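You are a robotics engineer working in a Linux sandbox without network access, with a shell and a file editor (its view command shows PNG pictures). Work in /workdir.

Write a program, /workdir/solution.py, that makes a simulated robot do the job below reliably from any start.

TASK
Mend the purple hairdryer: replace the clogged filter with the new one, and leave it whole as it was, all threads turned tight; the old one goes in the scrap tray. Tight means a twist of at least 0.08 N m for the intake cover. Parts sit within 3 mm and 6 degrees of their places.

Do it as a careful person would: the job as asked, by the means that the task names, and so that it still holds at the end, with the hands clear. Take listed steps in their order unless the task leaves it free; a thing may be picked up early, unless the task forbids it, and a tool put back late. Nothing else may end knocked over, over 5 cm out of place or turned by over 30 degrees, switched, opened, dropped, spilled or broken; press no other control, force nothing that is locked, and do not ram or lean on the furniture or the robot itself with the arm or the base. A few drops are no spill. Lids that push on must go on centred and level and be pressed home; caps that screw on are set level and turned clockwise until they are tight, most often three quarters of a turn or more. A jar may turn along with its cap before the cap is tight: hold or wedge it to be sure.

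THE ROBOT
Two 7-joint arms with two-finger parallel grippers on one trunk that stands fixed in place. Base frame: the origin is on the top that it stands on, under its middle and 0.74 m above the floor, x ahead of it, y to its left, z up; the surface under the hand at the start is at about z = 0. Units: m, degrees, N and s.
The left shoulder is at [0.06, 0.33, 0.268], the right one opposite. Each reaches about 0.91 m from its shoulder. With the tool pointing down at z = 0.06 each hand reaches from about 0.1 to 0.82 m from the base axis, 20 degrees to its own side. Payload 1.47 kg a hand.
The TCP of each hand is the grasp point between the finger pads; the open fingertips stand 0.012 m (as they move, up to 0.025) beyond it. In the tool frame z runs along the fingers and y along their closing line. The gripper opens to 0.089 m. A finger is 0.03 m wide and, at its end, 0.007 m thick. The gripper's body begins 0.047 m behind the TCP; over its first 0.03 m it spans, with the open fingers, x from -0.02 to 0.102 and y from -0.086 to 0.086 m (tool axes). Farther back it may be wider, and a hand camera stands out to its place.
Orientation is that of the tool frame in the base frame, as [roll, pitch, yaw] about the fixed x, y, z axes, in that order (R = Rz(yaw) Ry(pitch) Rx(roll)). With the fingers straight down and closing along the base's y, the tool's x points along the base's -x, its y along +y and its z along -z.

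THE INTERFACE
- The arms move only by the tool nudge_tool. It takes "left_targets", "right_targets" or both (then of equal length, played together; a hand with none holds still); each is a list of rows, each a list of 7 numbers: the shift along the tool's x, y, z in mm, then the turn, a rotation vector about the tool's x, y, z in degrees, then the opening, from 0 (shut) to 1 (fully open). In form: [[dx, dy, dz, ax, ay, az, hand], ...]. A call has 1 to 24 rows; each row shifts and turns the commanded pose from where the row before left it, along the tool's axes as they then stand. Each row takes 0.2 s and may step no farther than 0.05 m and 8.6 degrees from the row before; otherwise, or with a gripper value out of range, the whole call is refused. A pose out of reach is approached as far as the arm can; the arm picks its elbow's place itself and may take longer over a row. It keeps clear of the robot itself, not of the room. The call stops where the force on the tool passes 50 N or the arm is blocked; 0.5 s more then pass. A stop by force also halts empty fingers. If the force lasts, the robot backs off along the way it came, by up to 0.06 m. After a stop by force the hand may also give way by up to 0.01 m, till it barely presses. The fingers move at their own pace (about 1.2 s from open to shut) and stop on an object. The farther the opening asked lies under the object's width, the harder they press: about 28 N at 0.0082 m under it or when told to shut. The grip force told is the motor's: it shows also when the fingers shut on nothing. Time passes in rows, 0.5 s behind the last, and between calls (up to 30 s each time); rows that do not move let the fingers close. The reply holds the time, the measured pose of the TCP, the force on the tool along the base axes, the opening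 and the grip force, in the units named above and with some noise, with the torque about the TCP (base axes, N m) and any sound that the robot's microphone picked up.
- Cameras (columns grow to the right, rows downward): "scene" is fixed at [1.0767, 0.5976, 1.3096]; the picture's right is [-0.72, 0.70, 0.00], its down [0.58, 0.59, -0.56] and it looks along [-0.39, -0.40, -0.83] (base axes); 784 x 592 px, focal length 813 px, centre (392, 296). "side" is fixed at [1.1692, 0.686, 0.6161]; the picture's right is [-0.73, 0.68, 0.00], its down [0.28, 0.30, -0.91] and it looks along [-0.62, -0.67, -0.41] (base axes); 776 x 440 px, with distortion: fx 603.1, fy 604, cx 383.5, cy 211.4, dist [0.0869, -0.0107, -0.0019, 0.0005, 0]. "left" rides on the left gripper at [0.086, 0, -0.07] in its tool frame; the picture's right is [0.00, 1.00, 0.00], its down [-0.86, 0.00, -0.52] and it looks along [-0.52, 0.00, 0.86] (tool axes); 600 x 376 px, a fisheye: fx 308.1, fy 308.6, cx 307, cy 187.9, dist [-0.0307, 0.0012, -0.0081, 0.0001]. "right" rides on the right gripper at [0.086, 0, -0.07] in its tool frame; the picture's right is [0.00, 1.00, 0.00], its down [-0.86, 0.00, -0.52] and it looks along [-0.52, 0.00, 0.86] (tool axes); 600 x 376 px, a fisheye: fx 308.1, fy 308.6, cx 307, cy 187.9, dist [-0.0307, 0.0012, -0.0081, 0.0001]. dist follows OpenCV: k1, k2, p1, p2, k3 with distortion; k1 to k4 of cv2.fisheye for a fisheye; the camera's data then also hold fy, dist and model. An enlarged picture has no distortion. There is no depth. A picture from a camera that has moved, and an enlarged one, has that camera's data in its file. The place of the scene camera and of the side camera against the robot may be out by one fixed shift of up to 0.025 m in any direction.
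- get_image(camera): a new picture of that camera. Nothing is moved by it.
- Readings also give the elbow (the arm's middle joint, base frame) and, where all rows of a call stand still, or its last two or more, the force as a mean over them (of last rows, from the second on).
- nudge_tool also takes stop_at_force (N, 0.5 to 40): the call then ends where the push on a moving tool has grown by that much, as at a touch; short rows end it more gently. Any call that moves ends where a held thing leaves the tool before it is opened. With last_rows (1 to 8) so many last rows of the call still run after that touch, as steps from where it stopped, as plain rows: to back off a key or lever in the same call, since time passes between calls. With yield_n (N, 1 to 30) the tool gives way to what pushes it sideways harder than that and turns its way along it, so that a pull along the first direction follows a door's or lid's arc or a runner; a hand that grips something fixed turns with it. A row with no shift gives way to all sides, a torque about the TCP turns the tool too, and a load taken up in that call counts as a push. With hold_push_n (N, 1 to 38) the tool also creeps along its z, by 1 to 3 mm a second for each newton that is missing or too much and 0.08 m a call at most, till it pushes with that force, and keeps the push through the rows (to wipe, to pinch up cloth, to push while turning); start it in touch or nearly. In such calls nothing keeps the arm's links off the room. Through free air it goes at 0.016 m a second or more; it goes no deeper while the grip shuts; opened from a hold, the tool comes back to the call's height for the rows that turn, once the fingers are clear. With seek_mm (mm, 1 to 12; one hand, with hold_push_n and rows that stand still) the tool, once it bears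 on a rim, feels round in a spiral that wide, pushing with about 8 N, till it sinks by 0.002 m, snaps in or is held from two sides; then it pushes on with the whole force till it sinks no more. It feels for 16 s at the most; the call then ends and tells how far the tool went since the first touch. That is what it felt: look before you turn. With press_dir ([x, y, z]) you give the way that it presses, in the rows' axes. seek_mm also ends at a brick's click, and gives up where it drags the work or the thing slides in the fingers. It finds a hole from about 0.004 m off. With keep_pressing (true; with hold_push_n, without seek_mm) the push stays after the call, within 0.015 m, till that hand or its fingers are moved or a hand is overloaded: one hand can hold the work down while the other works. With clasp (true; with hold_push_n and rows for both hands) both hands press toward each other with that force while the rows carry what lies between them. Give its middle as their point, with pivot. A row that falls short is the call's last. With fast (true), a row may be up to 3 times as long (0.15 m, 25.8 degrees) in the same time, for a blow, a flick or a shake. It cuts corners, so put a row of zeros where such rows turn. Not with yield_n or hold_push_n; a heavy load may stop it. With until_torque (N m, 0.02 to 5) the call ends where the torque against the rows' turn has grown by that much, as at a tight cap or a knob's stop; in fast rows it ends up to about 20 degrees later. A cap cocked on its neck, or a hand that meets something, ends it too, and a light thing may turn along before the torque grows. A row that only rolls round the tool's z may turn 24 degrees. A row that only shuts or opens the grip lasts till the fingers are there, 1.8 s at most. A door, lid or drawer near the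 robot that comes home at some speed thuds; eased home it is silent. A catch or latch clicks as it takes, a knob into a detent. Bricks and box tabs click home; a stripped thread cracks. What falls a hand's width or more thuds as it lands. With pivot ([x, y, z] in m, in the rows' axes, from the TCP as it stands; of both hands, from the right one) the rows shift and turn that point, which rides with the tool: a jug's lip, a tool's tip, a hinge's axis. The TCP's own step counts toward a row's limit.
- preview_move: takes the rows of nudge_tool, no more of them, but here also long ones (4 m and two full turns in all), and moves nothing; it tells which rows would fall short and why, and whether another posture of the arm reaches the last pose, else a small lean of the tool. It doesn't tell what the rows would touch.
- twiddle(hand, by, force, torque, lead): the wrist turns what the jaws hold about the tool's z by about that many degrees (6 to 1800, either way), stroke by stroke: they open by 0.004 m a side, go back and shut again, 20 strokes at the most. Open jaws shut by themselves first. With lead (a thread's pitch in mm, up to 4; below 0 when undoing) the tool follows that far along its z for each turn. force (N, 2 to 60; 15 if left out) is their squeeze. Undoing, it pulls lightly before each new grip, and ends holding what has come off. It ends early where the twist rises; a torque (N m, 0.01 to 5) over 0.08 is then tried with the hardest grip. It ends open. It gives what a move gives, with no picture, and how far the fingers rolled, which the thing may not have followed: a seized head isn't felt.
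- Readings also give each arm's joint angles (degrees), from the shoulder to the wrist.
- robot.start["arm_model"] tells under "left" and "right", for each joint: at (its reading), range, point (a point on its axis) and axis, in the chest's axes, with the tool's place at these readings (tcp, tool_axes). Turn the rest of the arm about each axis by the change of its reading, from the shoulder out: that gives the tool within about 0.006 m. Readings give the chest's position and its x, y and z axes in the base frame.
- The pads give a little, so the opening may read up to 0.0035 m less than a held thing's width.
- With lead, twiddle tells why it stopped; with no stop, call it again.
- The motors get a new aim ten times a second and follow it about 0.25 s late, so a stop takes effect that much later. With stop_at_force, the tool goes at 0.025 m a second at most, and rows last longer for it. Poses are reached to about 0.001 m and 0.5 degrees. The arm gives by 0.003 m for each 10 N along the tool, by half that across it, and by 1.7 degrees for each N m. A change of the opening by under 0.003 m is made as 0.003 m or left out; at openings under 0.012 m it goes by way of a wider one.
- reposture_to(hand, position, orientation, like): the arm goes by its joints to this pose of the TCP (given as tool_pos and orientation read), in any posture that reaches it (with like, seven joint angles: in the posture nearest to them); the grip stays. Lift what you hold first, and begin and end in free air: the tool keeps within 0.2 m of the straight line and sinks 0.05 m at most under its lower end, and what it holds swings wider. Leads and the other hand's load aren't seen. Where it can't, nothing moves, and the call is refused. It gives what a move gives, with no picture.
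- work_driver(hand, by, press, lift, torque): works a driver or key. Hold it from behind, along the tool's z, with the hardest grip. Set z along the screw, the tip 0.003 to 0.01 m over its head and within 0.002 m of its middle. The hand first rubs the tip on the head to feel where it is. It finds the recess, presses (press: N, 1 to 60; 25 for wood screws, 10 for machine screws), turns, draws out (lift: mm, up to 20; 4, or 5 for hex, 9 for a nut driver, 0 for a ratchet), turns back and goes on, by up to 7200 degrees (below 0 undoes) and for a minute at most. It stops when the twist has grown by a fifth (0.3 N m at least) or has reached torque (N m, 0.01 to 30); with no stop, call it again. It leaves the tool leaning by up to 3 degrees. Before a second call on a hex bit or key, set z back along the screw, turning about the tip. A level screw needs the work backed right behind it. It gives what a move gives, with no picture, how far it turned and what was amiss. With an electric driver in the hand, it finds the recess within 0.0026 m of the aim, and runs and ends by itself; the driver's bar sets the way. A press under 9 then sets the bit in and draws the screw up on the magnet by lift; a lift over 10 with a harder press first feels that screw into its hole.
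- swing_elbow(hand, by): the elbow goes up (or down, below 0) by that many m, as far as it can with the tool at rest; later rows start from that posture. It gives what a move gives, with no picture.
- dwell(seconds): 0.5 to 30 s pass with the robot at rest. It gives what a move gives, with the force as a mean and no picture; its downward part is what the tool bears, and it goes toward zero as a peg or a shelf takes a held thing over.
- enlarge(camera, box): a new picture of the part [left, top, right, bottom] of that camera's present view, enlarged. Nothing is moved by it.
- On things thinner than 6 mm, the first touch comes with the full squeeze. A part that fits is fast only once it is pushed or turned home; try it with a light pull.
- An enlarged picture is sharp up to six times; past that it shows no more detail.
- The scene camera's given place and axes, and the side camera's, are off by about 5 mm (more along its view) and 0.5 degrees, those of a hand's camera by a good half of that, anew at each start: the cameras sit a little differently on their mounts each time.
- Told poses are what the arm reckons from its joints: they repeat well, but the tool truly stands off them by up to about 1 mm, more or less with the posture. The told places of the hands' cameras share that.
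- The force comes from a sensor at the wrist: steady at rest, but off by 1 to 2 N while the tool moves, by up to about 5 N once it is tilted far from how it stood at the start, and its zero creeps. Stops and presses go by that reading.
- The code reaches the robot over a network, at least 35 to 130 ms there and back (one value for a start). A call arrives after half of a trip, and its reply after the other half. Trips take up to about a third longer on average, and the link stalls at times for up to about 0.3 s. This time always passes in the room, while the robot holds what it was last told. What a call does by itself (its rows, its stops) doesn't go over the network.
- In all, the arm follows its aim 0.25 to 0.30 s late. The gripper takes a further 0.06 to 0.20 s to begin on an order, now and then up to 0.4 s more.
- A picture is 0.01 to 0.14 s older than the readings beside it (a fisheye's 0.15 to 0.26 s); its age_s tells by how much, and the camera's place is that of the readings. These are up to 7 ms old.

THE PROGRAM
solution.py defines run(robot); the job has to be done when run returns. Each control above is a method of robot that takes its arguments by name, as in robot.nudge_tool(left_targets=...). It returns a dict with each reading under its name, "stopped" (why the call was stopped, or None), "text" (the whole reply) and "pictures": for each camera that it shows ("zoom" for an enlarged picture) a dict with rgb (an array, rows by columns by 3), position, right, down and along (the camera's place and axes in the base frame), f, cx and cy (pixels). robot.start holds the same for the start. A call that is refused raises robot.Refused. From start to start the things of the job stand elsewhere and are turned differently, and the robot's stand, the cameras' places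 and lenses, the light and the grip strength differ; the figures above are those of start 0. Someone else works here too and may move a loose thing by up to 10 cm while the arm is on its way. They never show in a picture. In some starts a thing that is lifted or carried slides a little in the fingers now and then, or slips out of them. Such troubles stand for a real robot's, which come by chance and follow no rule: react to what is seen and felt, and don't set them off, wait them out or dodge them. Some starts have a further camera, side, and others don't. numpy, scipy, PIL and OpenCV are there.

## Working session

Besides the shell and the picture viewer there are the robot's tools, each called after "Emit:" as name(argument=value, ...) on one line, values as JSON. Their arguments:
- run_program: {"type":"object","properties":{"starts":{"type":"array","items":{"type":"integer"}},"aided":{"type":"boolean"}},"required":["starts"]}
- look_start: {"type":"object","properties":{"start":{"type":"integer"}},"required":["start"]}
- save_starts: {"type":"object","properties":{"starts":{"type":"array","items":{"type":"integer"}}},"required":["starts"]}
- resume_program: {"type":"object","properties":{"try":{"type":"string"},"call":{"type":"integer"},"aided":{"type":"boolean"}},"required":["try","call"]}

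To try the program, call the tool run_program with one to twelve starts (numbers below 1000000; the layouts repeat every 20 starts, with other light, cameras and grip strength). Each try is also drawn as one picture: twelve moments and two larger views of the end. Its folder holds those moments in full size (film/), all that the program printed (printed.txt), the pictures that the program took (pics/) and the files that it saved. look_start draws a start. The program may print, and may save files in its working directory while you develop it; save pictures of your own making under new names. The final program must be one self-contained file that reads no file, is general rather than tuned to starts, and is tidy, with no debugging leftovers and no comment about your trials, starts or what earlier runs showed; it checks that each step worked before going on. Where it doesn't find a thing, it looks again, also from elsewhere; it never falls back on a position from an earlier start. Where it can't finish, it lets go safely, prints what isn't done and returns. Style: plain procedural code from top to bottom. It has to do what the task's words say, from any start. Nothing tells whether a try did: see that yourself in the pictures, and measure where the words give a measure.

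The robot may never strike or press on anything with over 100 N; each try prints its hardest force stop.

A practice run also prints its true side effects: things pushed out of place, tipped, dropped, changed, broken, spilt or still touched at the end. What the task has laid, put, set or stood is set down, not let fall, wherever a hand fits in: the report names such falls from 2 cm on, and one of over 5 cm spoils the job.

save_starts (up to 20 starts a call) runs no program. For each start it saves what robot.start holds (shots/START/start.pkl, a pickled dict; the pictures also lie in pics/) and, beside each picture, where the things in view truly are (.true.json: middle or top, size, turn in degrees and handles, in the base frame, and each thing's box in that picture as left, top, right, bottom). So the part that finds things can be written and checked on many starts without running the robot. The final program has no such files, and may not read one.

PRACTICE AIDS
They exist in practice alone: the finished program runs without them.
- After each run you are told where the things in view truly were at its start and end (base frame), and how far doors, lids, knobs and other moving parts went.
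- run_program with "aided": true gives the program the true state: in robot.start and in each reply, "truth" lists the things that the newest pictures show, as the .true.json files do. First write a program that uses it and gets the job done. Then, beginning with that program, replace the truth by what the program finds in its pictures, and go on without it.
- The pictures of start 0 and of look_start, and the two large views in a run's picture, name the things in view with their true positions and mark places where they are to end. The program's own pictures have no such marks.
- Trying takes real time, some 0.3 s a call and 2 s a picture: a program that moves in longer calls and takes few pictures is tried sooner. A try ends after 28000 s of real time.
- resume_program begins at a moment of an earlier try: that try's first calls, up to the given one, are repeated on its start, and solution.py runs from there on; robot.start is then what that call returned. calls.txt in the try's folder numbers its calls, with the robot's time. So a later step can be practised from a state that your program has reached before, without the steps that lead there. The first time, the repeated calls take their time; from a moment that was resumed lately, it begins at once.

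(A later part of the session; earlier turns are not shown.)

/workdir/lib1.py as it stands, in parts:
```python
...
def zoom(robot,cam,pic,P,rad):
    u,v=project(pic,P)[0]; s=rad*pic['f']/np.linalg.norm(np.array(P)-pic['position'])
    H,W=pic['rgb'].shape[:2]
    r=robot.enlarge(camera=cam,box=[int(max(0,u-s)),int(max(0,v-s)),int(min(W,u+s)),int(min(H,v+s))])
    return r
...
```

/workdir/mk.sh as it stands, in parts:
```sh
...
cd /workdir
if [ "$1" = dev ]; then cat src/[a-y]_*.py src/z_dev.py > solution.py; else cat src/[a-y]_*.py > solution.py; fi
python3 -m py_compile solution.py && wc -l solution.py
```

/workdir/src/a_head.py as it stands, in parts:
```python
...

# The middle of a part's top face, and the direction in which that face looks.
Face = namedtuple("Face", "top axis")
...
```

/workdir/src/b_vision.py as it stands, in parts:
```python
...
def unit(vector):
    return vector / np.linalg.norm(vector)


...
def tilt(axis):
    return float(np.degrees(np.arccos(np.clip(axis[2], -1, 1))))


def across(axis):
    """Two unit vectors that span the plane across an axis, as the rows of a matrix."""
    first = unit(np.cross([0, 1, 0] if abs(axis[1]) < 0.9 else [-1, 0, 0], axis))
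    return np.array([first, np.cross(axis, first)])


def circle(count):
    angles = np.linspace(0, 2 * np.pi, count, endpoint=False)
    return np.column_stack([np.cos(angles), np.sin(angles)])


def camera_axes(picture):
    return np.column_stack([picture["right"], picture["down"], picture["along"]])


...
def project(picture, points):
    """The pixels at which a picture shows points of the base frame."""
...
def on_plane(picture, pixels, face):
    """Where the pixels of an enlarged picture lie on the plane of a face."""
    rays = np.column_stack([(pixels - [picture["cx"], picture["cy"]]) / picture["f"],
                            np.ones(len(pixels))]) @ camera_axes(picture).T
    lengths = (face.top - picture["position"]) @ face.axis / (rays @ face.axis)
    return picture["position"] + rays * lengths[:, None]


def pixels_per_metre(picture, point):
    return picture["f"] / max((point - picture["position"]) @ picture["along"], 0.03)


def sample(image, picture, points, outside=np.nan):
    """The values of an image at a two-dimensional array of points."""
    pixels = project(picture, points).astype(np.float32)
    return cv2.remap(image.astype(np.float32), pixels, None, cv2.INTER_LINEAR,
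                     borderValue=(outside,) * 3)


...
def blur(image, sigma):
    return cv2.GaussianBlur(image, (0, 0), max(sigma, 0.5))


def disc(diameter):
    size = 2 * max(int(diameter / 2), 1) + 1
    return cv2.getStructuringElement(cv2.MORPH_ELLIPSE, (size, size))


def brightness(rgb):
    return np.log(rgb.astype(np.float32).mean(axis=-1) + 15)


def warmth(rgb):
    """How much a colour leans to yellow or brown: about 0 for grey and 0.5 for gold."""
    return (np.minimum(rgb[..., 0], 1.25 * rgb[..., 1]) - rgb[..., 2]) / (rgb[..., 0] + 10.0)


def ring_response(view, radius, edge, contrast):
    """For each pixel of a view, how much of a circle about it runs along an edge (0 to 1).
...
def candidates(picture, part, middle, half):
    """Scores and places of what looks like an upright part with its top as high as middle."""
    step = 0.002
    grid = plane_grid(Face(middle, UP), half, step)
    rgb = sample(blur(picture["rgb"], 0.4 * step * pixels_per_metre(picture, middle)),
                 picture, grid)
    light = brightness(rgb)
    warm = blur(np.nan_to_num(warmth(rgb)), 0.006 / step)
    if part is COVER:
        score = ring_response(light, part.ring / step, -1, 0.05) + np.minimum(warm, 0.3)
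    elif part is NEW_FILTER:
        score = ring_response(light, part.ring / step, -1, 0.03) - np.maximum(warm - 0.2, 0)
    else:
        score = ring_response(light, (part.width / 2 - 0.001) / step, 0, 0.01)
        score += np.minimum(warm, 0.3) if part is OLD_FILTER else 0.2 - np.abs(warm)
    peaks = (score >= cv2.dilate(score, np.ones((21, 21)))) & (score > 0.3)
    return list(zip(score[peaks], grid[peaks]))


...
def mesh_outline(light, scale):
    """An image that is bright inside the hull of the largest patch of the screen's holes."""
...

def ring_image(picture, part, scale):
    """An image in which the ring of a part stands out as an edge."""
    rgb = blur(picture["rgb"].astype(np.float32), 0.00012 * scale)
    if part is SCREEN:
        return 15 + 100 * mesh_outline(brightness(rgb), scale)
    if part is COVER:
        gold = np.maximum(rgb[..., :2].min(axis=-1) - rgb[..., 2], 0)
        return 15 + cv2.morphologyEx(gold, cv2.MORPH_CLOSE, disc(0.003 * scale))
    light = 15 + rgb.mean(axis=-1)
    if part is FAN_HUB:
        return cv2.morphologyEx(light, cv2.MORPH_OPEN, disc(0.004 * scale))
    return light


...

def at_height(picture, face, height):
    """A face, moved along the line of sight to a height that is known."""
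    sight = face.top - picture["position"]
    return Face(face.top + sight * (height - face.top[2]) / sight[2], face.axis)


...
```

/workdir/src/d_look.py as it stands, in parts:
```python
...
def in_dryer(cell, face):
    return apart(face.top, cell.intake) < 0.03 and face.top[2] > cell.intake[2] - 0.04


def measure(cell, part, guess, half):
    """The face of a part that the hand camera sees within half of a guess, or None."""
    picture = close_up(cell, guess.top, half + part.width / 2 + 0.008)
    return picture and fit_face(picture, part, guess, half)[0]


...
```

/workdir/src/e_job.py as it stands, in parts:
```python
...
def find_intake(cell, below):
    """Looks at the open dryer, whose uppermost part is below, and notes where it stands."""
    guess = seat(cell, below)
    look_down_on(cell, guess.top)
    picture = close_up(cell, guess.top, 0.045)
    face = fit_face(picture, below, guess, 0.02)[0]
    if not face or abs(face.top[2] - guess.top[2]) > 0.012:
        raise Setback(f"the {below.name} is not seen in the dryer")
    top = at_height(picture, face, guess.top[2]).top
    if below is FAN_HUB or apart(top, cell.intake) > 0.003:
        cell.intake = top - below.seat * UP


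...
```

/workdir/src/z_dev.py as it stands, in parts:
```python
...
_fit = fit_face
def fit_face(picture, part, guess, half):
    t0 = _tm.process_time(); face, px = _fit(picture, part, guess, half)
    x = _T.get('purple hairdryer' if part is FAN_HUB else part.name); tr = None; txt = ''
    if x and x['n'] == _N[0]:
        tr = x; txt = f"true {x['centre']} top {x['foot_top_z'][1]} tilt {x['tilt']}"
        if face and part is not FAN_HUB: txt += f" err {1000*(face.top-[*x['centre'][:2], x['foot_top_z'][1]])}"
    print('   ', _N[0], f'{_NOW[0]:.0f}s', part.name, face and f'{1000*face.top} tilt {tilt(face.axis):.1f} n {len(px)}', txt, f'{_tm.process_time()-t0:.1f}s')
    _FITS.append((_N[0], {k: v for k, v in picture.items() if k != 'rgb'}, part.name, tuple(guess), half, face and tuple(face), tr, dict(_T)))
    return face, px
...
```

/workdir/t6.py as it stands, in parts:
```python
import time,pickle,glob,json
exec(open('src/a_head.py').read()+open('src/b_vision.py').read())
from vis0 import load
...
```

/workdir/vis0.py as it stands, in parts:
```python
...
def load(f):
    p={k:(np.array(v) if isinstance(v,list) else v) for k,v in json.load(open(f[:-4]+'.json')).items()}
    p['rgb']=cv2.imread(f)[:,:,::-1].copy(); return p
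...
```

View /workdir/m.png

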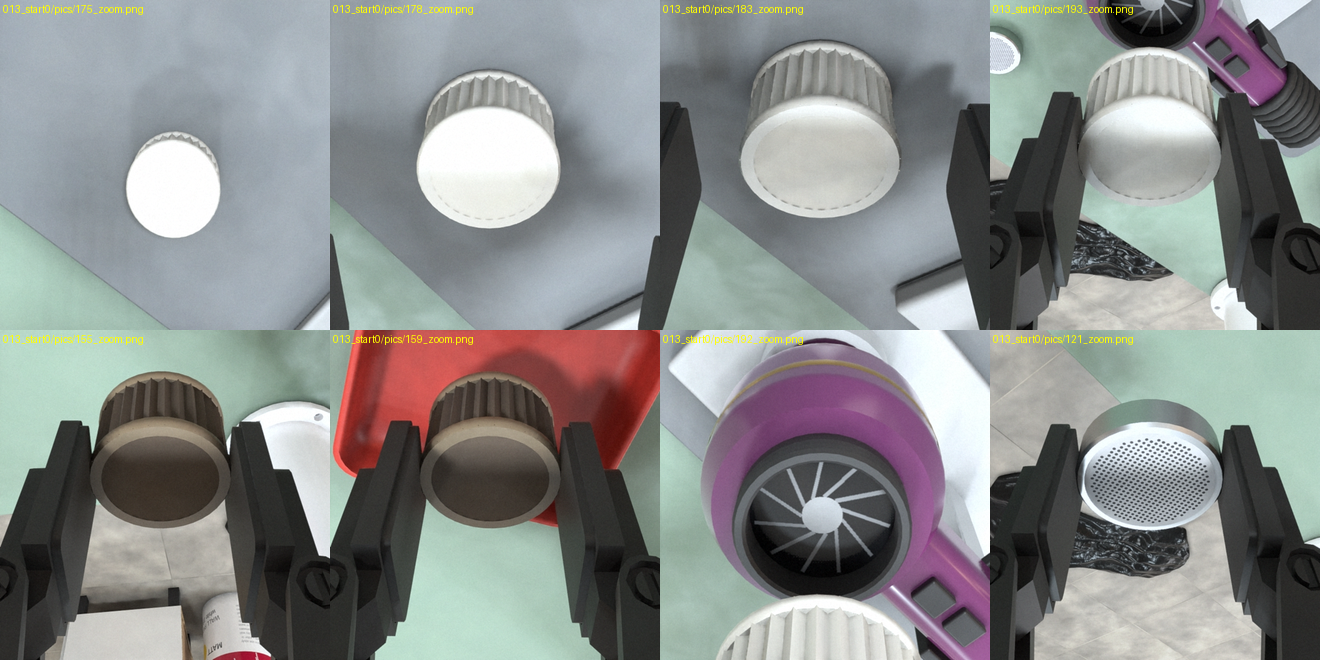

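```bash
cd /workdir && cp -r src src_v1 && python3 - <<'E'
s=open('src/b_vision.py').read()
a=s.index('def ring_image'); b=s.index('def at_height')
new='''def edge_image(picture, part, shape, scale):
    """A logarithmic image, of one or three channels, in which a shape of a part stands out."""
    rgb = blur(picture["rgb"].astype(np.float32), 0.00012 * scale)
    if shape != "ring":
        return np.log(rgb + 15)
    if part is SCREEN:
        image = 100 * mesh_outline(brightness(rgb), scale)
    elif part is COVER:
        gold = np.maximum(rgb[..., :2].min(axis=-1) - rgb[..., 2], 0)
        image = cv2.morphologyEx(gold, cv2.MORPH_CLOSE, disc(0.003 * scale)) * 1.0 + 30
    else:
        image = cv2.morphologyEx(rgb.mean(axis=-1), cv2.MORPH_OPEN, disc(0.004 * scale))
    return np.log(image + 15)


def contour(picture, part, shape, face):
    """Points on the edges that a picture shows of a part, and their normals in the picture.

    The shape is "ring" for the circle on its top face, "outline" for its whole body, and
    "head" for the upper end of a filter whose foot is hidden.
    """
    spokes = circle(90) @ across(face.axis)
    sight = picture["position"] - face.top
    radius, above = part.width / 2, sight @ face.axis
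    near = spokes @ sight > radius
    arcs = [(part.ring, 0, near | ~near)]
    if shape != "ring":
        arcs = [(radius - BEVEL, BEVEL, near != (above > 0)),
                (radius - BEVEL, part.height - BEVEL,
                 (near != (above < -part.height)) & (shape == "outline")),
                (radius, part.collar, near & (part.collar > 0))]
    points = [face.top + r * spokes[shown] - depth * face.axis for r, depth, shown in arcs]
    ways = [np.cross(face.axis, spokes[shown]) for _, _, shown in arcs]
    if shape == "outline" and tilt(face.axis) > 45:
        for spoke in spokes[near != np.roll(near, 1)]:
            depths = np.arange(0.002, part.height - 0.001, 0.0015)[:, None]
            points.append(face.top + (radius - BEVEL) * spoke - depths * face.axis)
            ways.append(0 * depths + face.axis)
    points, ways = np.concatenate(points), np.concatenate(ways)
    along = project(picture, points + 1e-4 * ways) - project(picture, points)
    return points, along[:, ::-1] * [1, -1] / np.linalg.norm(along, axis=1, keepdims=True)


def edge_directions(image, contrast):
    """Per pixel, the direction of an edge as a complex number of twice its angle, up to 1 long."""
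    dy, dx = np.gradient(np.atleast_3d(blur(image, 1.0)), axis=(0, 1))
    doubled = ((dx + 1j * dy) ** 2).mean(axis=-1)
    return np.nan_to_num(doubled / (np.abs(doubled) + contrast ** 2))


def match(directions, pixels, normals):
    """For each shift of a contour, given about the origin, how much of it runs along edges."""
    reach = int(np.abs(pixels).max()) + 2
    kernel = np.zeros((2 * reach + 1,) * 2, complex)
    columns, rows = np.round(pixels).astype(int).T + reach
    np.add.at(kernel, (rows, columns), (normals @ [1, 1j]) ** 2 / len(pixels))
    return sum(cv2.filter2D(take(directions), -1, take(kernel), borderType=cv2.BORDER_CONSTANT)
               for take in (np.real, np.imag))


def middle_of(part, face):
    return face.top - part.height / 2 * face.axis


def rough_fits(image, picture, part, shape, guesses, half):
    """Shifts each guess across the picture to where it fits best; the best fits come first."""
    shrink = min(1250 / pixels_per_metre(picture, guesses[0].top), 1)
    directions = edge_directions(
        cv2.resize(image, None, fx=shrink, fy=shrink, interpolation=cv2.INTER_AREA), 0.02)
    pixels = np.stack(np.indices(directions.shape)[::-1], axis=-1)
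    fits = []
    for guess in guesses:
        points, normals = contour(picture, part, shape, guess)
        origin, scale = project(picture, guess.top), pixels_per_metre(picture, guess.top)
        score = match(directions, (project(picture, points) - origin) * shrink, normals)
        shifts = ((pixels + 0.5) / shrink - 0.5 - origin) / scale
        score[np.linalg.norm(shifts, axis=-1) > 1.3 * half] = -1
        shift = shifts.reshape(-1, 2)[score.argmax()] @ camera_axes(picture).T[:2]
        fits.append((score.max(), Face(guess.top + shift, guess.axis)))
    return [face for _, face in sorted(fits, key=lambda fit: -fit[0])]


def refine(image, picture, part, shape, face):
    """Fits a shape to the edges near a first guess.

    Returns the face, the pixels of the edges that agree with it, and their share of the shape.
    """
    step = 0.0001
    for window in (0.0025, 0.0015, 0.001, 0.0007):
        points, normals = contour(picture, part, shape, face)
        scale = pixels_per_metre(picture, face.top)
        offsets = np.arange(-window, window, step)
        lines = project(picture, points)[:, None] + normals[:, None] * scale * offsets[:, None]
        profiles = cv2.remap(image, lines.astype(np.float32), None, cv2.INTER_LINEAR,
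                             borderMode=cv2.BORDER_REPLICATE)
        slopes = np.gradient(np.atleast_3d(cv2.GaussianBlur(profiles, (9, 1), 1.2)), axis=1)
        slopes = np.sqrt((slopes ** 2).mean(axis=-1))
        best = np.argmax(np.sqrt(slopes) * np.exp(-(offsets / window) ** 2), axis=1)
        rows = np.flatnonzero(slopes[np.arange(len(best)), best] > 0.006)
        if len(rows) < 0.4 * len(points):
            return face, None, 0.0
        found = lines[rows, best[rows]]

        def turn(change):
            return Rotation.from_rotvec(change[3:] @ across(face.axis) / 20)

        def misses(change):
            moved = face.top + change[:3] / 1000 + turn(change).apply(points[rows] - face.top)
            gaps = ((project(picture, moved) - found) * normals[rows]).sum(axis=1)
            return np.r_[1000 * gaps / scale, change / 30]

        fit = least_squares(misses, np.zeros(5), loss="soft_l1", f_scale=0.1, max_nfev=20)
        face = Face(face.top + fit.x[:3] / 1000, turn(fit.x).apply(face.axis))
    close = np.abs(fit.fun[:-5]) < 0.25
    return face, found[close], close.sum() / len(points)


def looks_like(picture, part, face):
    """Whether the colours on a fitted top face are those of the part."""
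    def band(inner, outer):
        spokes = circle(60) @ across(face.axis)
        points = face.top + spokes[:, None] * np.linspace(inner, outer, 12)[:, None]
        return sample(picture["rgb"], picture, points, outside=0).reshape(-1, 3)

    middle = band(0.003, 0.0145)
    warm = np.median(warmth(middle))
    light = brightness(middle).reshape(60, 12)
    grain = np.percentile(np.abs(np.diff(light, axis=1)), 85)
    if part is COVER:
        return warm > 0.12 and grain > 0.15
    if part is OLD_FILTER:
        return warm > 0.08 and grain < 0.1 and np.median(light) < np.log(170)
    if part is NEW_FILTER:
        return warm < 0.25 and grain < 0.1 and np.median(light) > np.log(90)
    if part is FAN_HUB:
        hub, fan = (np.median(brightness(band(*radii))) for radii in ((0, 0.004), (0.008, 0.011)))
        return hub - fan > 0.3
    return True


def fit_face(picture, part, guess, half, sunk=False):
    """The face of a part within half of a guess in an enlarged picture, and its edge pixels."""
    shape = "ring" if not part.collar else "head" if sunk else "outline"
    image = edge_image(picture, part, shape, pixels_per_metre(picture, guess.top))
    leaning = [unit(guess.axis + np.tan(np.radians(angle)) * way)
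               for angle, count in ((13, 6), (26, 12), (39, 12))
               for way in circle(count) @ across(guess.axis)]
    for axes in ([guess.axis], leaning):
        guesses = [Face(guess.top, axis) for axis in axes]
        for start in rough_fits(image, picture, part, shape, guesses, half)[:3]:
            face, pixels, share = refine(image, picture, part, shape, start)
            if (share > 0.65 and np.linalg.norm(face.top - start.top) < 0.04
                    and looks_like(picture, part, face)):
                return face, pixels
    return None, None


def ring_misses(picture, pixels, face, radius):
    return np.linalg.norm(on_plane(picture, pixels, face) - face.top, axis=1) - radius


'''
s=s[:a]+new+s[b:]
s=s.replace('''    elif part is NEW_FILTER:
        score = ring_response(light, part.ring / step, -1, 0.03)''','''    elif part is NEW_FILTER:
        score = ring_response(light, part.width / 2 / step, -1, 0.03)''')
open('src/b_vision.py','w').write(s)
s=open('src/a_head.py').read()
a=s.index('# ring:'); b=s.index("# The middle of a part")
s=s[:a]+'''# ring: radius of the circle that is seen on the top face; collar: height of a filter's end cap;
# hold: how far the top face lies beyond the TCP in a grip; seat: height of the top face in the
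# dryer, from that of the tight cover; entry and rest: how far above its seat the part begins to
# go over or into the dryer, and comes to rest unturned.
Part = namedtuple("Part", "name width height ring collar hold seat entry rest")
COVER = Part("intake cover", 0.057, 0.0325, 0.0244, 0, -0.004, 0, 0.029, 0.005)
SCREEN = Part("lint screen", 0.046, 0.0123, 0.0176, 0, 0.013, -0.0044, 0.011, 0)
OLD_FILTER = Part("clogged filter", 0.039, 0.026, 0, 0.003, 0.0135, -0.0065, 0.012, 0)
NEW_FILTER = OLD_FILTER._replace(name="new filter")
FAN_HUB = Part("fan hub", 0.011, 0, 0.0057, 0, 0, -0.0325, 0, 0)
BEVEL = 0.0002

'''+s[b:]
open('src/a_head.py','w').write(s)
s=open('src/d_look.py').read()
s=s.replace("    return picture and fit_face(picture, part, guess, half)[0]","    sunk = cell.intake is not None and not cell.held and in_dryer(cell, guess)\n    return picture and fit_face(picture, part, guess, half, sunk)[0]")
open('src/d_look.py','w').write(s)
s=open('src/e_job.py').read()
s=s.replace("fit_face(picture, below, guess, 0.02)[0]","fit_face(picture, below, guess, 0.02, sunk=True)[0]")
open('src/e_job.py','w').write(s)
s=open('src/z_dev.py').read()
s=s.replace("def fit_face(picture, part, guess, half):","def fit_face(picture, part, guess, half, sunk=False):").replace("_fit(picture, part, guess, half)","_fit(picture, part, guess, half, sunk)").replace("tr, dict(_T)))","tr, dict(_T), sunk))")
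open('src/z_dev.py','w').write(s)
E
cat > refit.py <<'E'
import time,sys,pickle,glob,json
exec(open('src/a_head.py').read()+open('src/b_vision.py').read())
np.set_printoptions(precision=1,suppress=True,linewidth=200)
PARTS={p.name:p for p in (COVER,SCREEN,OLD_FILTER,NEW_FILTER,FAN_HUB)}
def cases(run):
    files={}
    for f in sorted(glob.glob(f'{run}/pics/*zoom.json')):
        if 'true' in f: continue
        j=json.load(open(f)); files.setdefault((round(j['f']),round(j['cx']),round(j['cy'])),[]).append((np.array(j['position']),f))
    last=''
    for e in pickle.load(open(f'{run}/fits.pkl','rb')):
        n,p,name,guess,half,face,tr,T=e[:8]
        k=(round(p['f']),round(p['cx']),round(p['cy']))
        ks=[q for q in files if max(abs(a-b) for a,b in zip(q,k))<=1]
        fs=sorted(f for q in ks for pos,f in files[q] if np.linalg.norm(pos-p['position'])<0.012)
        fs=[f for f in fs if f>last] or fs[-1:]
        if not fs: continue
        last=fs[0]; p=dict(p,rgb=cv2.imread(last[:-4]+'png')[:,:,::-1].copy())
        sunk=e[8] if len(e)>8 else 0.17<guess[0][2]<0.19
        yield last[:-5],p,PARTS[name],Face(*guess),half,sunk,face and Face(*face),tr,T
if __name__=='__main__':
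  for run in sys.argv[2:]:
    for f,p,part,guess,half,sunk,old,tr,T in cases(run):
        if sys.argv[1] not in part.name and sys.argv[1]!='all': continue
        t=time.time(); face,px=fit_face(p,part,guess,half,sunk); t=time.time()-t
        txt=''
        if face and tr and part is not FAN_HUB: txt=f"err {1000*(face.top-[*tr['centre'][:2],tr['foot_top_z'][1]])} truetilt {tr['tilt']}"
        print(f[5:8],f[-8:-5],part.name,'sunk' if sunk else '',f"d={np.linalg.norm(p['position']-guess.top):.2f}",face and f'{1000*face.top} tilt {tilt(face.axis):.1f} n {len(px)}',txt,f'{t:.1f}s')
E
python3 refit.py all runs/013_start0 | sed -n '9,42p'
```

```text
013 052 intake cover sunk d=0.20 [553.3  67.  192.7] tilt 0.3 n 90 err [0.3 3.  3.7] truetilt 0 0.0s
013 056 intake cover sunk d=0.13 [550.5  64.4 191.4] tilt 0.4 n 90 err [-2.5  0.4  2.4] truetilt 0 0.0s
013 059 intake cover sunk d=0.20 [553.   61.4 192.2] tilt 0.8 n 90 err [ 0.  -2.6  3.2] truetilt 0 0.0s
013 065 new filter  d=0.32 [695.3  79.9  37. ] tilt 1.0 n 126 err [1.3 0.9 3. ] truetilt 0 0.0s
013 075 intake cover sunk d=0.20 [553.2  64.8 190.8] tilt 0.5 n 90 err [0.2 0.8 1.8] truetilt 0 0.0s
013 078 intake cover sunk d=0.14 [553.5  64.4 190. ] tilt 0.6 n 90 err [0.5 0.4 1. ] truetilt 0 0.0s
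013 083 intake cover sunk d=0.11 [553.4  64.3 189.5] tilt 0.6 n 90 err [0.4 0.3 0.5] truetilt 0 0.0s
013 092 intake cover  d=0.11 [469.8 -80.3 272.9] tilt 0.2 n 90 err [ 0.8  0.7 -0.1] truetilt 0 0.0s
013 097 intake cover  d=0.11 [353.6 -48.   50.7] tilt 0.1 n 90 err [ 0.6 -0.   0.7] truetilt 0 0.0s
013 104 intake cover  d=0.32 [354.4 -49.1  43.9] tilt 0.2 n 90 err [ 1.4 -1.1  2.9] truetilt 0 0.0s
013 107 lint screen sunk d=0.20 [553.4  63.3 186.7] tilt 0.5 n 90 err [ 1.4 -0.7  2.7] truetilt 0 0.0s
013 110 lint screen sunk d=0.16 [553.1  63.8 185.4] tilt 0.4 n 90 err [ 1.1 -0.2  1.4] truetilt 0 0.0s
013 115 lint screen sunk d=0.12 [553.1  63.9 184.9] tilt 0.3 n 90 err [ 1.1 -0.1  0.9] truetilt 0 0.0s
013 121 lint screen  d=0.12 [552.8 256.9 256.1] tilt 0.7 n 90 err [ 0.8 -0.1  0.1] truetilt 1 0.0s
013 125 lint screen  d=0.12 [560.5 257.3  28.7] tilt 0.9 n 90 err [0.5 0.3 0.7] truetilt 1 0.0s
013 135 lint screen  d=0.34 [561.  256.5  16. ] tilt 0.3 n 90 err [ 1.  -0.5  4. ] truetilt 0 0.0s
013 138 clogged filter sunk d=0.20 [553.6  63.5 184.3] tilt 2.0 n 90 err [ 0.6 -0.5  2.3] truetilt 0 0.0s
013 141 clogged filter sunk d=0.16 [553.3  63.6 183.2] tilt 1.5 n 90 err [ 0.3 -0.4  1.2] truetilt 0 0.0s
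013 146 clogged filter sunk d=0.12 [553.9  63.  183.1] tilt 5.7 n 62 err [ 0.9 -1.   1.1] truetilt 0 0.0s
013 155 clogged filter  d=0.12 [150.6  96.4 252.1] tilt 0.7 n 122 err [ 0.6  0.4 -0.9] truetilt 0 0.0s
013 159 clogged filter  d=0.12 None  0.2s
013 169 clogged filter  d=0.32 [150.   96.3  28.5] tilt 4.2 n 120 err [ 0.  -0.7 -1.5] truetilt 0 0.0s
013 175 new filter  d=0.31 [694.9  78.5  37.7] tilt 0.8 n 126 err [ 0.9 -0.5  3.7] truetilt 0 0.0s
013 178 new filter  d=0.16 [694.5  79.6  34.2] tilt 0.8 n 122 err [0.5 0.6 0.2] truetilt 0 0.0s
013 183 new filter  d=0.12 [694.1  79.6  33.8] tilt 1.0 n 123 err [ 0.1  0.6 -0.2] truetilt 0 0.0s
013 192 fan hub  d=0.20 [555.   62.5 161.3] tilt 0.9 n 90  0.1s
013 193 new filter  d=0.12 [553.9  62.9 256.2] tilt 0.5 n 122 err [-0.1  0.9 -0.8] truetilt 1 0.0s
013 196 fan hub  d=0.20 [554.7  62.7 160.7] tilt 0.5 n 90  0.1s
013 197 new filter  d=0.12 [553.1  63.5 256.4] tilt 0.4 n 122 err [-0.9  1.5 -0.6] truetilt 0 0.0s
013 200 fan hub  d=0.20 [555.   62.6 161.1] tilt 0.8 n 90  0.1s
013 201 new filter  d=0.12 [553.9  64.1 256.4] tilt 0.5 n 123 err [-0.1  1.1 -0.6] truetilt 0 0.0s
013 204 fan hub  d=0.20 [555.1  62.6 161.4] tilt 0.8 n 90  0.1s
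013 205 new filter  d=0.12 [553.5  64.4 254.6] tilt 2.9 n 87 err [-1.5  1.4 -3.4] truetilt 1 0.0s
013 208 fan hub  d=0.20 [555.   62.6 161.1] tilt 0.8 n 90  0.1s
```

```bash
cd /workdir && python3 - <<'E'
s=open('src/b_vision.py').read()
s=s.replace('"""A logarithmic image, of one or three channels, in which a shape of a part stands out."""','"""An image, of one or three channels, in which a shape of a part stands out."""')
s=s.replace("        return np.log(rgb + 15)\n    if part is SCREEN","        return rgb + 15\n    if part is SCREEN").replace("    return np.log(image + 15)","    return image + 15")
s=s.replace("disc(0.003 * scale)) * 1.0 + 30","disc(0.003 * scale))")
s=s.replace('''    directions = edge_directions(
        cv2.resize(image, None, fx=shrink, fy=shrink, interpolation=cv2.INTER_AREA), 0.02)''','''    small = cv2.resize(image, None, fx=shrink, fy=shrink, interpolation=cv2.INTER_AREA)
    directions = edge_directions(np.log(small), 0.02)''')
s=s.replace('''        slopes = np.gradient(np.atleast_3d(cv2.GaussianBlur(profiles, (9, 1), 1.2)), axis=1)
        slopes = np.sqrt((slopes ** 2).mean(axis=-1))
''','''        profiles = np.atleast_3d(cv2.GaussianBlur(profiles, (9, 1), 1.2))
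        slopes = np.gradient(profiles, axis=1) / profiles.mean(axis=1, keepdims=True)
        slopes = np.sqrt((slopes ** 2).mean(axis=-1))
''')
a=s.index('def fit_face'); b=s.index('def ring_misses')
s=s[:a]+'''def fit_face(picture, part, guess, half, sunk=False):
    """The face of a part within half of a guess in an enlarged picture, and its edge pixels."""
    shape = "ring" if not part.collar else "head" if sunk else "outline"
    image = edge_image(picture, part, shape, pixels_per_metre(picture, guess.top))
    sight = guess.top - picture["position"]
    straight = [Face(guess.top + share * sight, guess.axis) for share in (0, -0.03, 0.03, -0.06, 0.06)]
    leaning = [Face(guess.top, unit(guess.axis + np.tan(np.radians(angle)) * way))
               for angle, count in ((6, 6), (14, 8), (26, 12), (39, 12))
               for way in circle(count) @ across(guess.axis)]
    best = None, None, 0.65
    for guesses in (straight, leaning):
        for start in rough_fits(image, picture, part, shape, guesses, half)[:4]:
            face, pixels, share = refine(image, picture, part, shape, start)
            if (share > best[2] and np.linalg.norm(face.top - start.top) < 0.04
                    and looks_like(picture, part, face)):
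                best = face, pixels, share
            if best[2] > 0.92:
                return best[:2]
    return best[:2]


'''+s[b:]
open('src/b_vision.py','w').write(s)
s=open('refit.py').read()
s=s.replace("        txt=''\n","""        txt=''
        if len(OUT)<16 and sys.argv[1]!='all':
            im=p['rgb'].copy()
            if face:
                for q in project(p,contour(p,part,'ring' if not part.collar else 'head' if sunk else 'outline',face)[0]): cv2.circle(im,(int(q[0]),int(q[1])),2,(255,0,0),-1)
                for q in px: cv2.circle(im,(int(q[0]),int(q[1])),2,(0,255,0),-1)
            cv2.putText(im,f[5:8]+' '+f[-8:-5],(5,25),0,0.8,(255,255,0),2); OUT.append(cv2.resize(im,(400,400),interpolation=cv2.INTER_AREA))
""").replace("  for run in sys.argv[2:]:","  OUT=[]\n  for run in sys.argv[2:]:")+"""  if OUT:
    OUT+=[0*OUT[0]]*(-len(OUT)%4); cv2.imwrite('m.png',np.vstack([np.hstack(OUT[i:i+4]) for i in range(0,len(OUT),4)])[...,::-1])
"""
open('refit.py','w').write(s)
E
python3 refit.py cover runs/013_start0 | tail -6;python3 refit.py screen runs/013_start0;  python3 refit.py filter runs/013_start0
```

```text
013 075 intake cover sunk d=0.20 [553.   64.4 189.9] tilt 0.6 n 90 err [-0.   0.4  0.9] truetilt 0 0.1s
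013 078 intake cover sunk d=0.14 [553.4  64.1 189.6] tilt 0.7 n 90 err [0.4 0.1 0.6] truetilt 0 0.1s
013 083 intake cover sunk d=0.11 [553.4  64.2 189.4] tilt 0.6 n 90 err [0.4 0.2 0.4] truetilt 0 0.1s
013 092 intake cover  d=0.11 [469.7 -80.4 272.8] tilt 0.3 n 90 err [ 0.7  0.6 -0.2] truetilt 0 0.1s
013 097 intake cover  d=0.11 [353.5 -47.8  50.5] tilt 0.1 n 90 err [0.5 0.2 0.5] truetilt 0 0.1s
013 104 intake cover  d=0.32 [354.4 -48.8  43. ] tilt 0.3 n 90 err [ 1.4 -0.8  2. ] truetilt 0 0.1s
013 107 lint screen sunk d=0.20 [553.2  63.5 186.2] tilt 0.5 n 90 err [ 1.2 -0.5  2.2] truetilt 0 0.1s
013 110 lint screen sunk d=0.16 [553.   63.9 185.2] tilt 0.4 n 90 err [ 1.  -0.1  1.2] truetilt 0 0.1s
013 115 lint screen sunk d=0.12 [553.1  64.1 184.8] tilt 0.3 n 90 err [1.1 0.1 0.8] truetilt 0 0.1s
013 121 lint screen  d=0.12 [552.6 257.1 255.9] tilt 0.7 n 90 err [ 0.6  0.1 -0.1] truetilt 1 0.1s
013 125 lint screen  d=0.12 [560.4 257.4  28.6] tilt 0.9 n 90 err [0.4 0.4 0.6] truetilt 1 0.1s
013 135 lint screen  d=0.34 [560.8 256.6  14.9] tilt 0.6 n 90 err [ 0.8 -0.4  2.9] truetilt 0 0.1s
013 065 new filter  d=0.32 [695.3  79.8  36.3] tilt 1.0 n 127 err [1.3 0.8 2.3] truetilt 0 0.1s
013 138 clogged filter sunk d=0.20 [551.9  66.3 180. ] tilt 5.2 n 88 err [-1.1  2.3 -2. ] truetilt 0 0.1s
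013 141 clogged filter sunk d=0.16 [553.2  63.8 182.9] tilt 1.3 n 89 err [ 0.2 -0.2  0.9] truetilt 0 0.0s
013 146 clogged filter sunk d=0.12 [553.5  63.9 182.2] tilt 5.4 n 66 err [ 0.5 -0.1  0.2] truetilt 0 0.3s
013 155 clogged filter  d=0.12 [150.6  96.4 252.2] tilt 0.5 n 122 err [ 0.6  0.4 -0.8] truetilt 0 0.0s
013 159 clogged filter  d=0.12 [151.4  99.1  55.2] tilt 2.7 n 116 err [ 1.4  2.1 -4.8] truetilt 5 0.3s
013 169 clogged filter  d=0.32 [150.1  96.6  27.7] tilt 3.5 n 120 err [ 0.1 -0.4 -2.3] truetilt 0 0.1s
013 175 new filter  d=0.31 [694.8  78.6  37.1] tilt 0.8 n 127 err [ 0.8 -0.4  3.1] truetilt 0 0.0s
013 178 new filter  d=0.16 [694.2  79.9  33.5] tilt 0.8 n 120 err [ 0.2  0.9 -0.5] truetilt 0 0.1s
013 183 new filter  d=0.12 [693.5  80.3  32.9] tilt 0.6 n 120 err [-0.5  1.3 -1.1] truetilt 0 0.0s
013 193 new filter  d=0.12 [553.7  63.1 256.1] tilt 0.5 n 121 err [-0.3  1.1 -0.9] truetilt 1 0.1s
013 197 new filter  d=0.12 [552.9  63.7 256.3] tilt 0.4 n 119 err [-1.1  1.7 -0.7] truetilt 0 0.1s
013 201 new filter  d=0.12 [553.7  64.3 256.2] tilt 0.4 n 122 err [-0.3  1.3 -0.8] truetilt 0 0.1s
013 205 new filter  d=0.12 [554.4  63.7 256.6] tilt 0.2 n 123 err [-0.6  0.7 -1.4] truetilt 1 0.1s
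013 209 new filter  d=0.12 [553.7  64.4 256.4] tilt 0.4 n 121 err [-0.3  1.4 -0.6] truetilt 0 0.1s
013 213 new filter  d=0.12 [553.8  64.4 256.5] tilt 0.4 n 121 err [-0.2  1.4 -0.5] truetilt 0 0.1s
013 217 new filter  d=0.12 [553.1  63.7 256.4] tilt 0.5 n 121 err [-0.9  0.7 -1.6] truetilt 1 0.1s
013 221 new filter  d=0.12 [553.8  64.2 256.3] tilt 0.4 n 122 err [-0.2  1.2 -0.7] truetilt 0 0.1s
013 226 new filter  d=0.12 [553.1  63.8 256.1] tilt 0.2 n 121 err [-0.9  1.8 -0.9] truetilt 1 0.1s
013 230 new filter  d=0.12 [553.6  64.  256.4] tilt 0.4 n 121 err [-0.4  1.  -0.6] truetilt 0 0.1s
013 234 new filter  d=0.12 [554.4  63.5 256.1] tilt 0.6 n 121 err [-0.6  1.5 -0.9] truetilt 0 0.1s
013 238 new filter  d=0.12 [553.6  64.3 256.9] tilt 0.4 n 122 err [-0.4  1.3 -1.1] truetilt 1 0.1s
013 242 new filter  d=0.12 [501.7 -76.2 256.3] tilt 0.6 n 122 err [-0.3  0.8 -0.7] truetilt 0 0.0s
```

View /workdir/m.png

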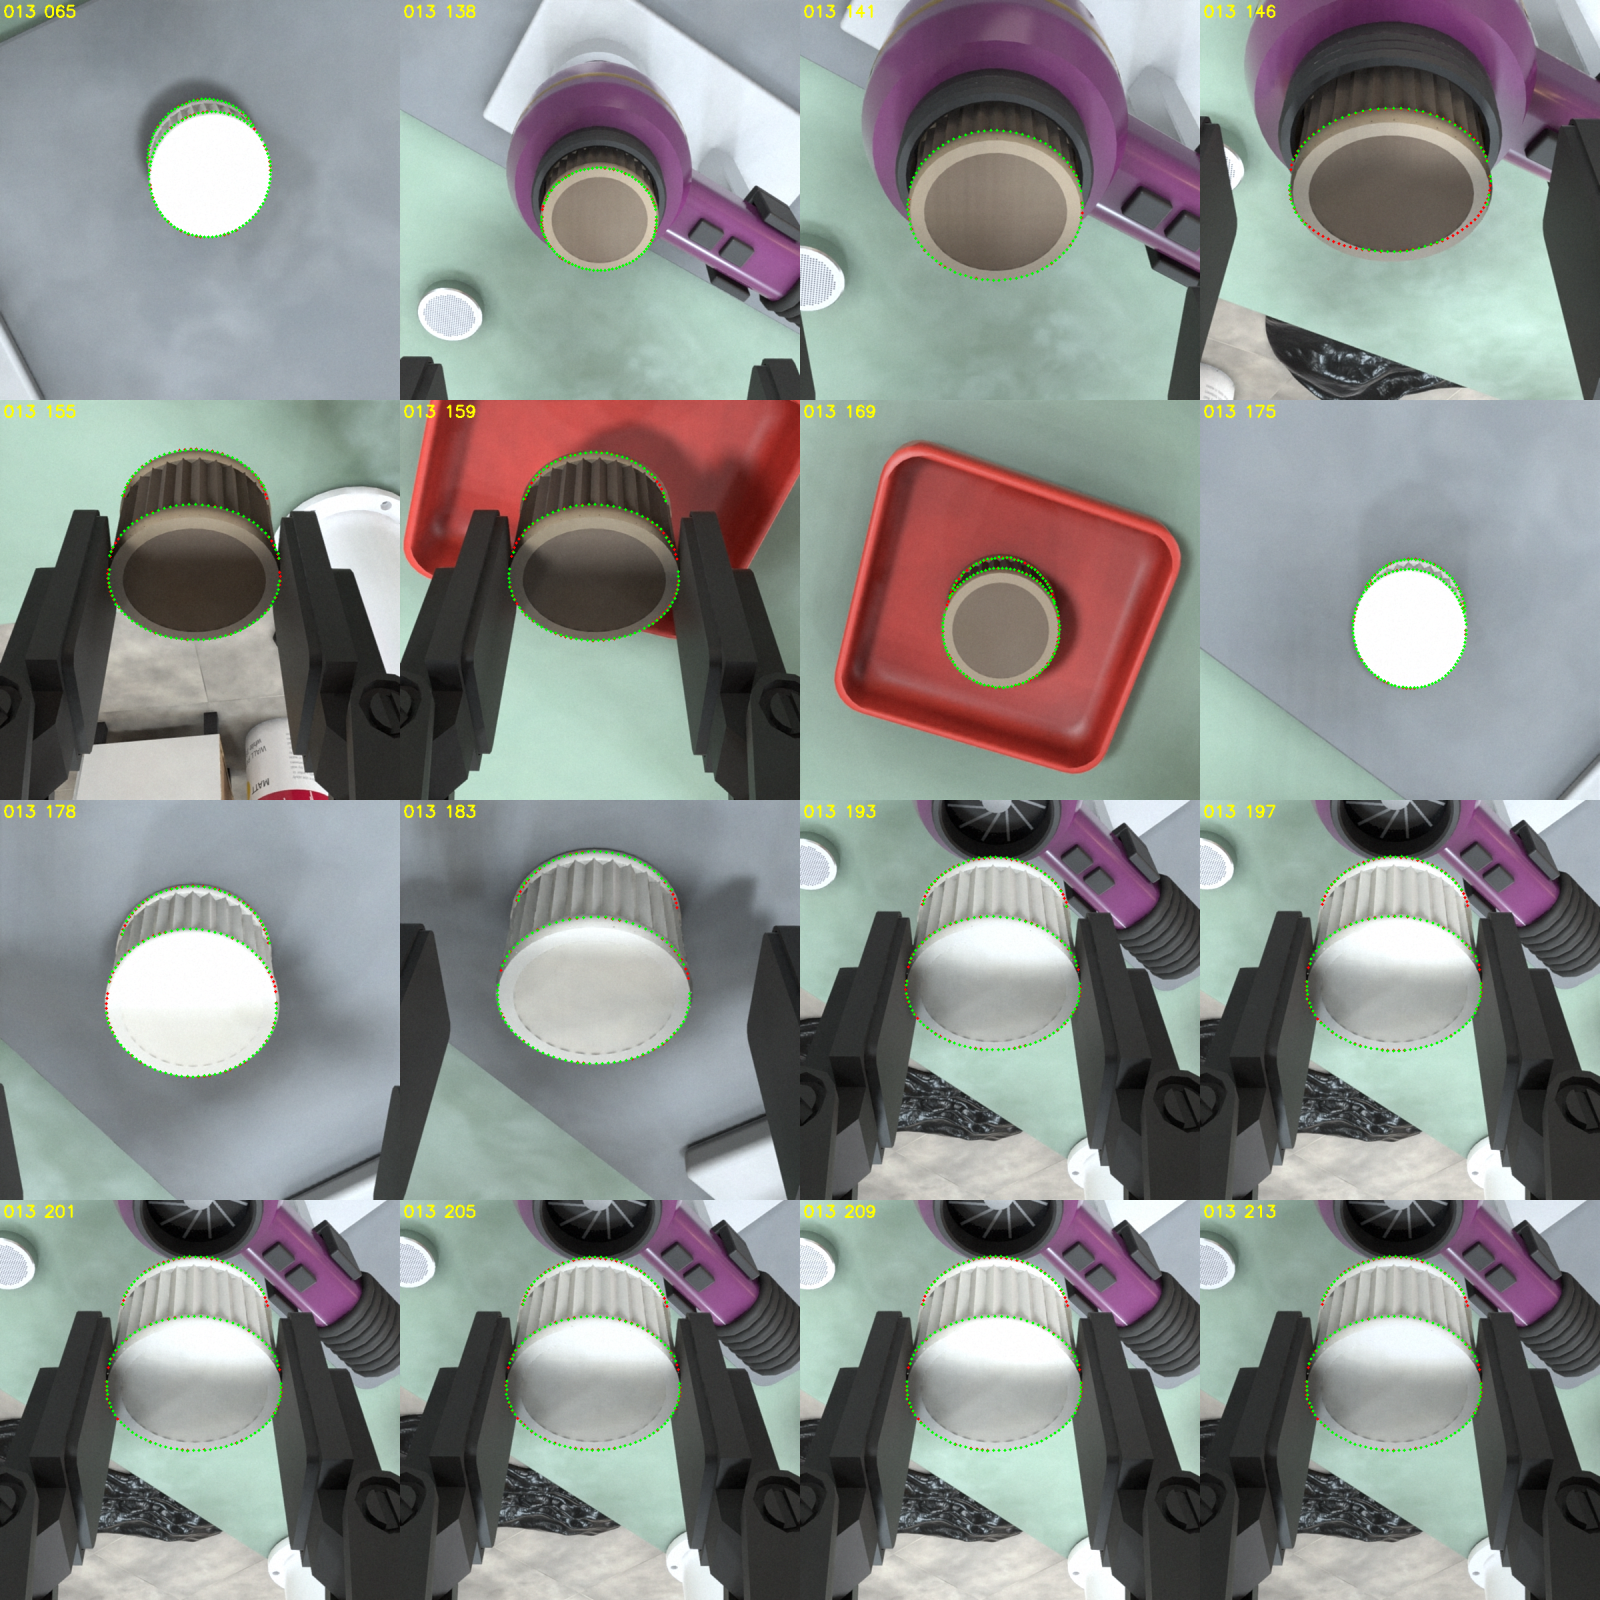

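```bash
cd /workdir && python3 - <<'E'
s=open('src/b_vision.py').read()
a=s.index('    arcs = [(part.ring, 0, near | ~near)]'); b=s.index("    along = project(picture, points + 1e-4")
s=s[:a]+'''    arcs = [(part.ring, 0, np.full(90, part.ring > 0 and above > 0))]
    if shape != "ring":
        arcs = arcs if part.collar else []
        foot = (near != (above < -part.height)) & (shape == "outline")
        arcs += [(radius - BEVEL, BEVEL, near != (above > 0)),
                 (radius - BEVEL, part.height - BEVEL, foot),
                 (radius - BEVEL, part.collar - BEVEL, near & (part.collar > 0))]
    points, ways = [], []
    for index, (arc_radius, depth, shown) in enumerate(arcs):
        arc = face.top + arc_radius * spokes[shown] - depth * face.axis
        ways.append(np.cross(face.axis, spokes[shown]))
        bulge = np.cross(ways[-1], picture["position"] - arc)
        bulge *= np.sign((bulge * spokes[shown]).sum(axis=1, keepdims=True)) / np.linalg.norm(
            bulge, axis=1, keepdims=True)
        points.append(arc + bulge * BEVEL * (depth > 0))
    if shape == "outline" and tilt(face.axis) > 45:
        for spoke in spokes[near != np.roll(near, 1)]:
            depths = np.arange(0.002, part.height - 0.001, 0.0015)[:, None]
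            points.append(face.top + radius * spoke - depths * face.axis)
            ways.append(0 * depths + face.axis)
    points, ways = np.concatenate(points), np.concatenate(ways)
'''+s[b:]
open('src/b_vision.py','w').write(s)
s=open('src/a_head.py').read()
s=s.replace('0.039, 0.026, 0, 0.003,','0.039, 0.026, 0.0158, 0.003,').replace('_replace(name="new filter")','_replace(name="new filter", ring=0)').replace('BEVEL = 0.0002','BEVEL = 0.001')
open('src/a_head.py','w').write(s)
E
cat > t7.py <<'E'
import refit
from refit import *
C=[c for c in cases('runs/013_start0') if 'filter' in c[2].name and c[0][-8:-5] in('141','146','155','159','178','183','193','221','242')]
for b in (0.0002,0.0006,0.001,0.0015):
  for t in (0.0025,0.003,0.0035,0.004):
    refit.BEVEL=b; out=[];E=[]
    for f,p,part,guess,half,sunk,old,tr,T in C:
        part=part._replace(collar=t); shape='head' if sunk else 'outline'
        im=edge_image(p,part,shape,pixels_per_metre(p,guess.top))
        face=rough_fits(im,p,part,shape,[guess],half)[0]
        for i in range(2): face,px,sh=refine(im,p,part,shape,face)
        pts,nr=contour(p,part,shape,face); q=project(p,pts)
        k=np.linalg.norm(px[:,None]-q,axis=-1).argmin(1); r=((px-q[k])*nr[k]).sum(1)/pixels_per_metre(p,face.top)*1000
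        out.append((sh,np.sqrt((r**2).mean()),abs(tilt(face.axis)-tr['tilt']))); E.append(1000*(face.top[2]-tr['foot_top_z'][1]))
    print(b,t,np.round(np.mean(out,0)*[100,100,1],1),np.array(E))
E
python3 t7.py
```

```text
0.0002 0.0025 [89.7 11.   0.9] [ 1.1  0.8 -0.8 -2.4 -1.3 -2.  -1.7 -1.6 -1.4]
0.0002 0.003 [90.6 10.5  0.8] [ 0.9  0.7 -0.8 -2.5 -1.5 -2.  -1.6 -1.6 -1.4]
0.0002 0.0035 [90.7 10.7  1. ] [ 0.5  0.5 -0.9 -2.5 -1.6 -1.9 -1.6 -1.5 -1.5]
0.0002 0.004 [90.7 11.2  1.3] [ 0.5  0.3 -1.  -2.6 -1.7 -1.8 -1.5 -1.5 -1.6]
0.0006 0.0025 [86.2 10.5  1.1] [ 1.2  0.9 -0.4 -2.3 -0.5 -1.5 -1.2 -5.  -0.9]
0.0006 0.003 [90.9  9.7  0.8] [ 1.1  0.9 -0.4 -2.3 -0.6 -1.3 -1.1 -1.  -0.8]
0.0006 0.0035 [91.6  9.2  0.9] [ 0.9  0.7 -0.5 -2.6 -0.7 -1.3 -1.1 -0.9 -0.8]
0.0006 0.004 [90.8 10.   1.2] [ 0.7  0.6 -0.6 -3.6 -0.8 -1.2 -1.  -0.9 -1. ]
0.001 0.0025 [87.6  9.5  1.3] [ 1.4  1.1 -0.1 -5.2  0.3 -0.9 -4.6 -4.7 -0.3]
0.001 0.003 [88.6  9.6  1. ] [ 1.4  1.  -0.1 -4.9  0.2 -0.7 -4.2 -0.3 -0.3]
0.001 0.0035 [90.3  8.5  0.9] [ 1.2  0.9 -0.1 -5.2  0.1 -0.7 -4.  -0.3 -0.3]
0.001 0.004 [90.4  8.3  1.3] [ 0.9  0.7 -0.1 -5.3  0.  -0.6 -3.7 -0.3 -0.4]
0.0015 0.0025 [91.7  8.4  1. ] [ 1.7  1.3  0.4 -3.2  1.4 -0.  -4.  -4.   0.3]
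0.0015 0.003 [90.5  9.   0.8] [ 1.7  1.3  0.3 -3.2  1.3  0.  -3.7 -3.8  0.4]
0.0015 0.0035 [91.1  9.2  0.9] [ 1.7  1.3  0.4 -4.6  1.2  0.  -3.5 -3.4  0.3]
0.0015 0.004 [91.3  7.8  1.2] [ 1.5  1.1  0.4 -4.7  1.1  0.1 -3.2 -3.1  0.3]
```

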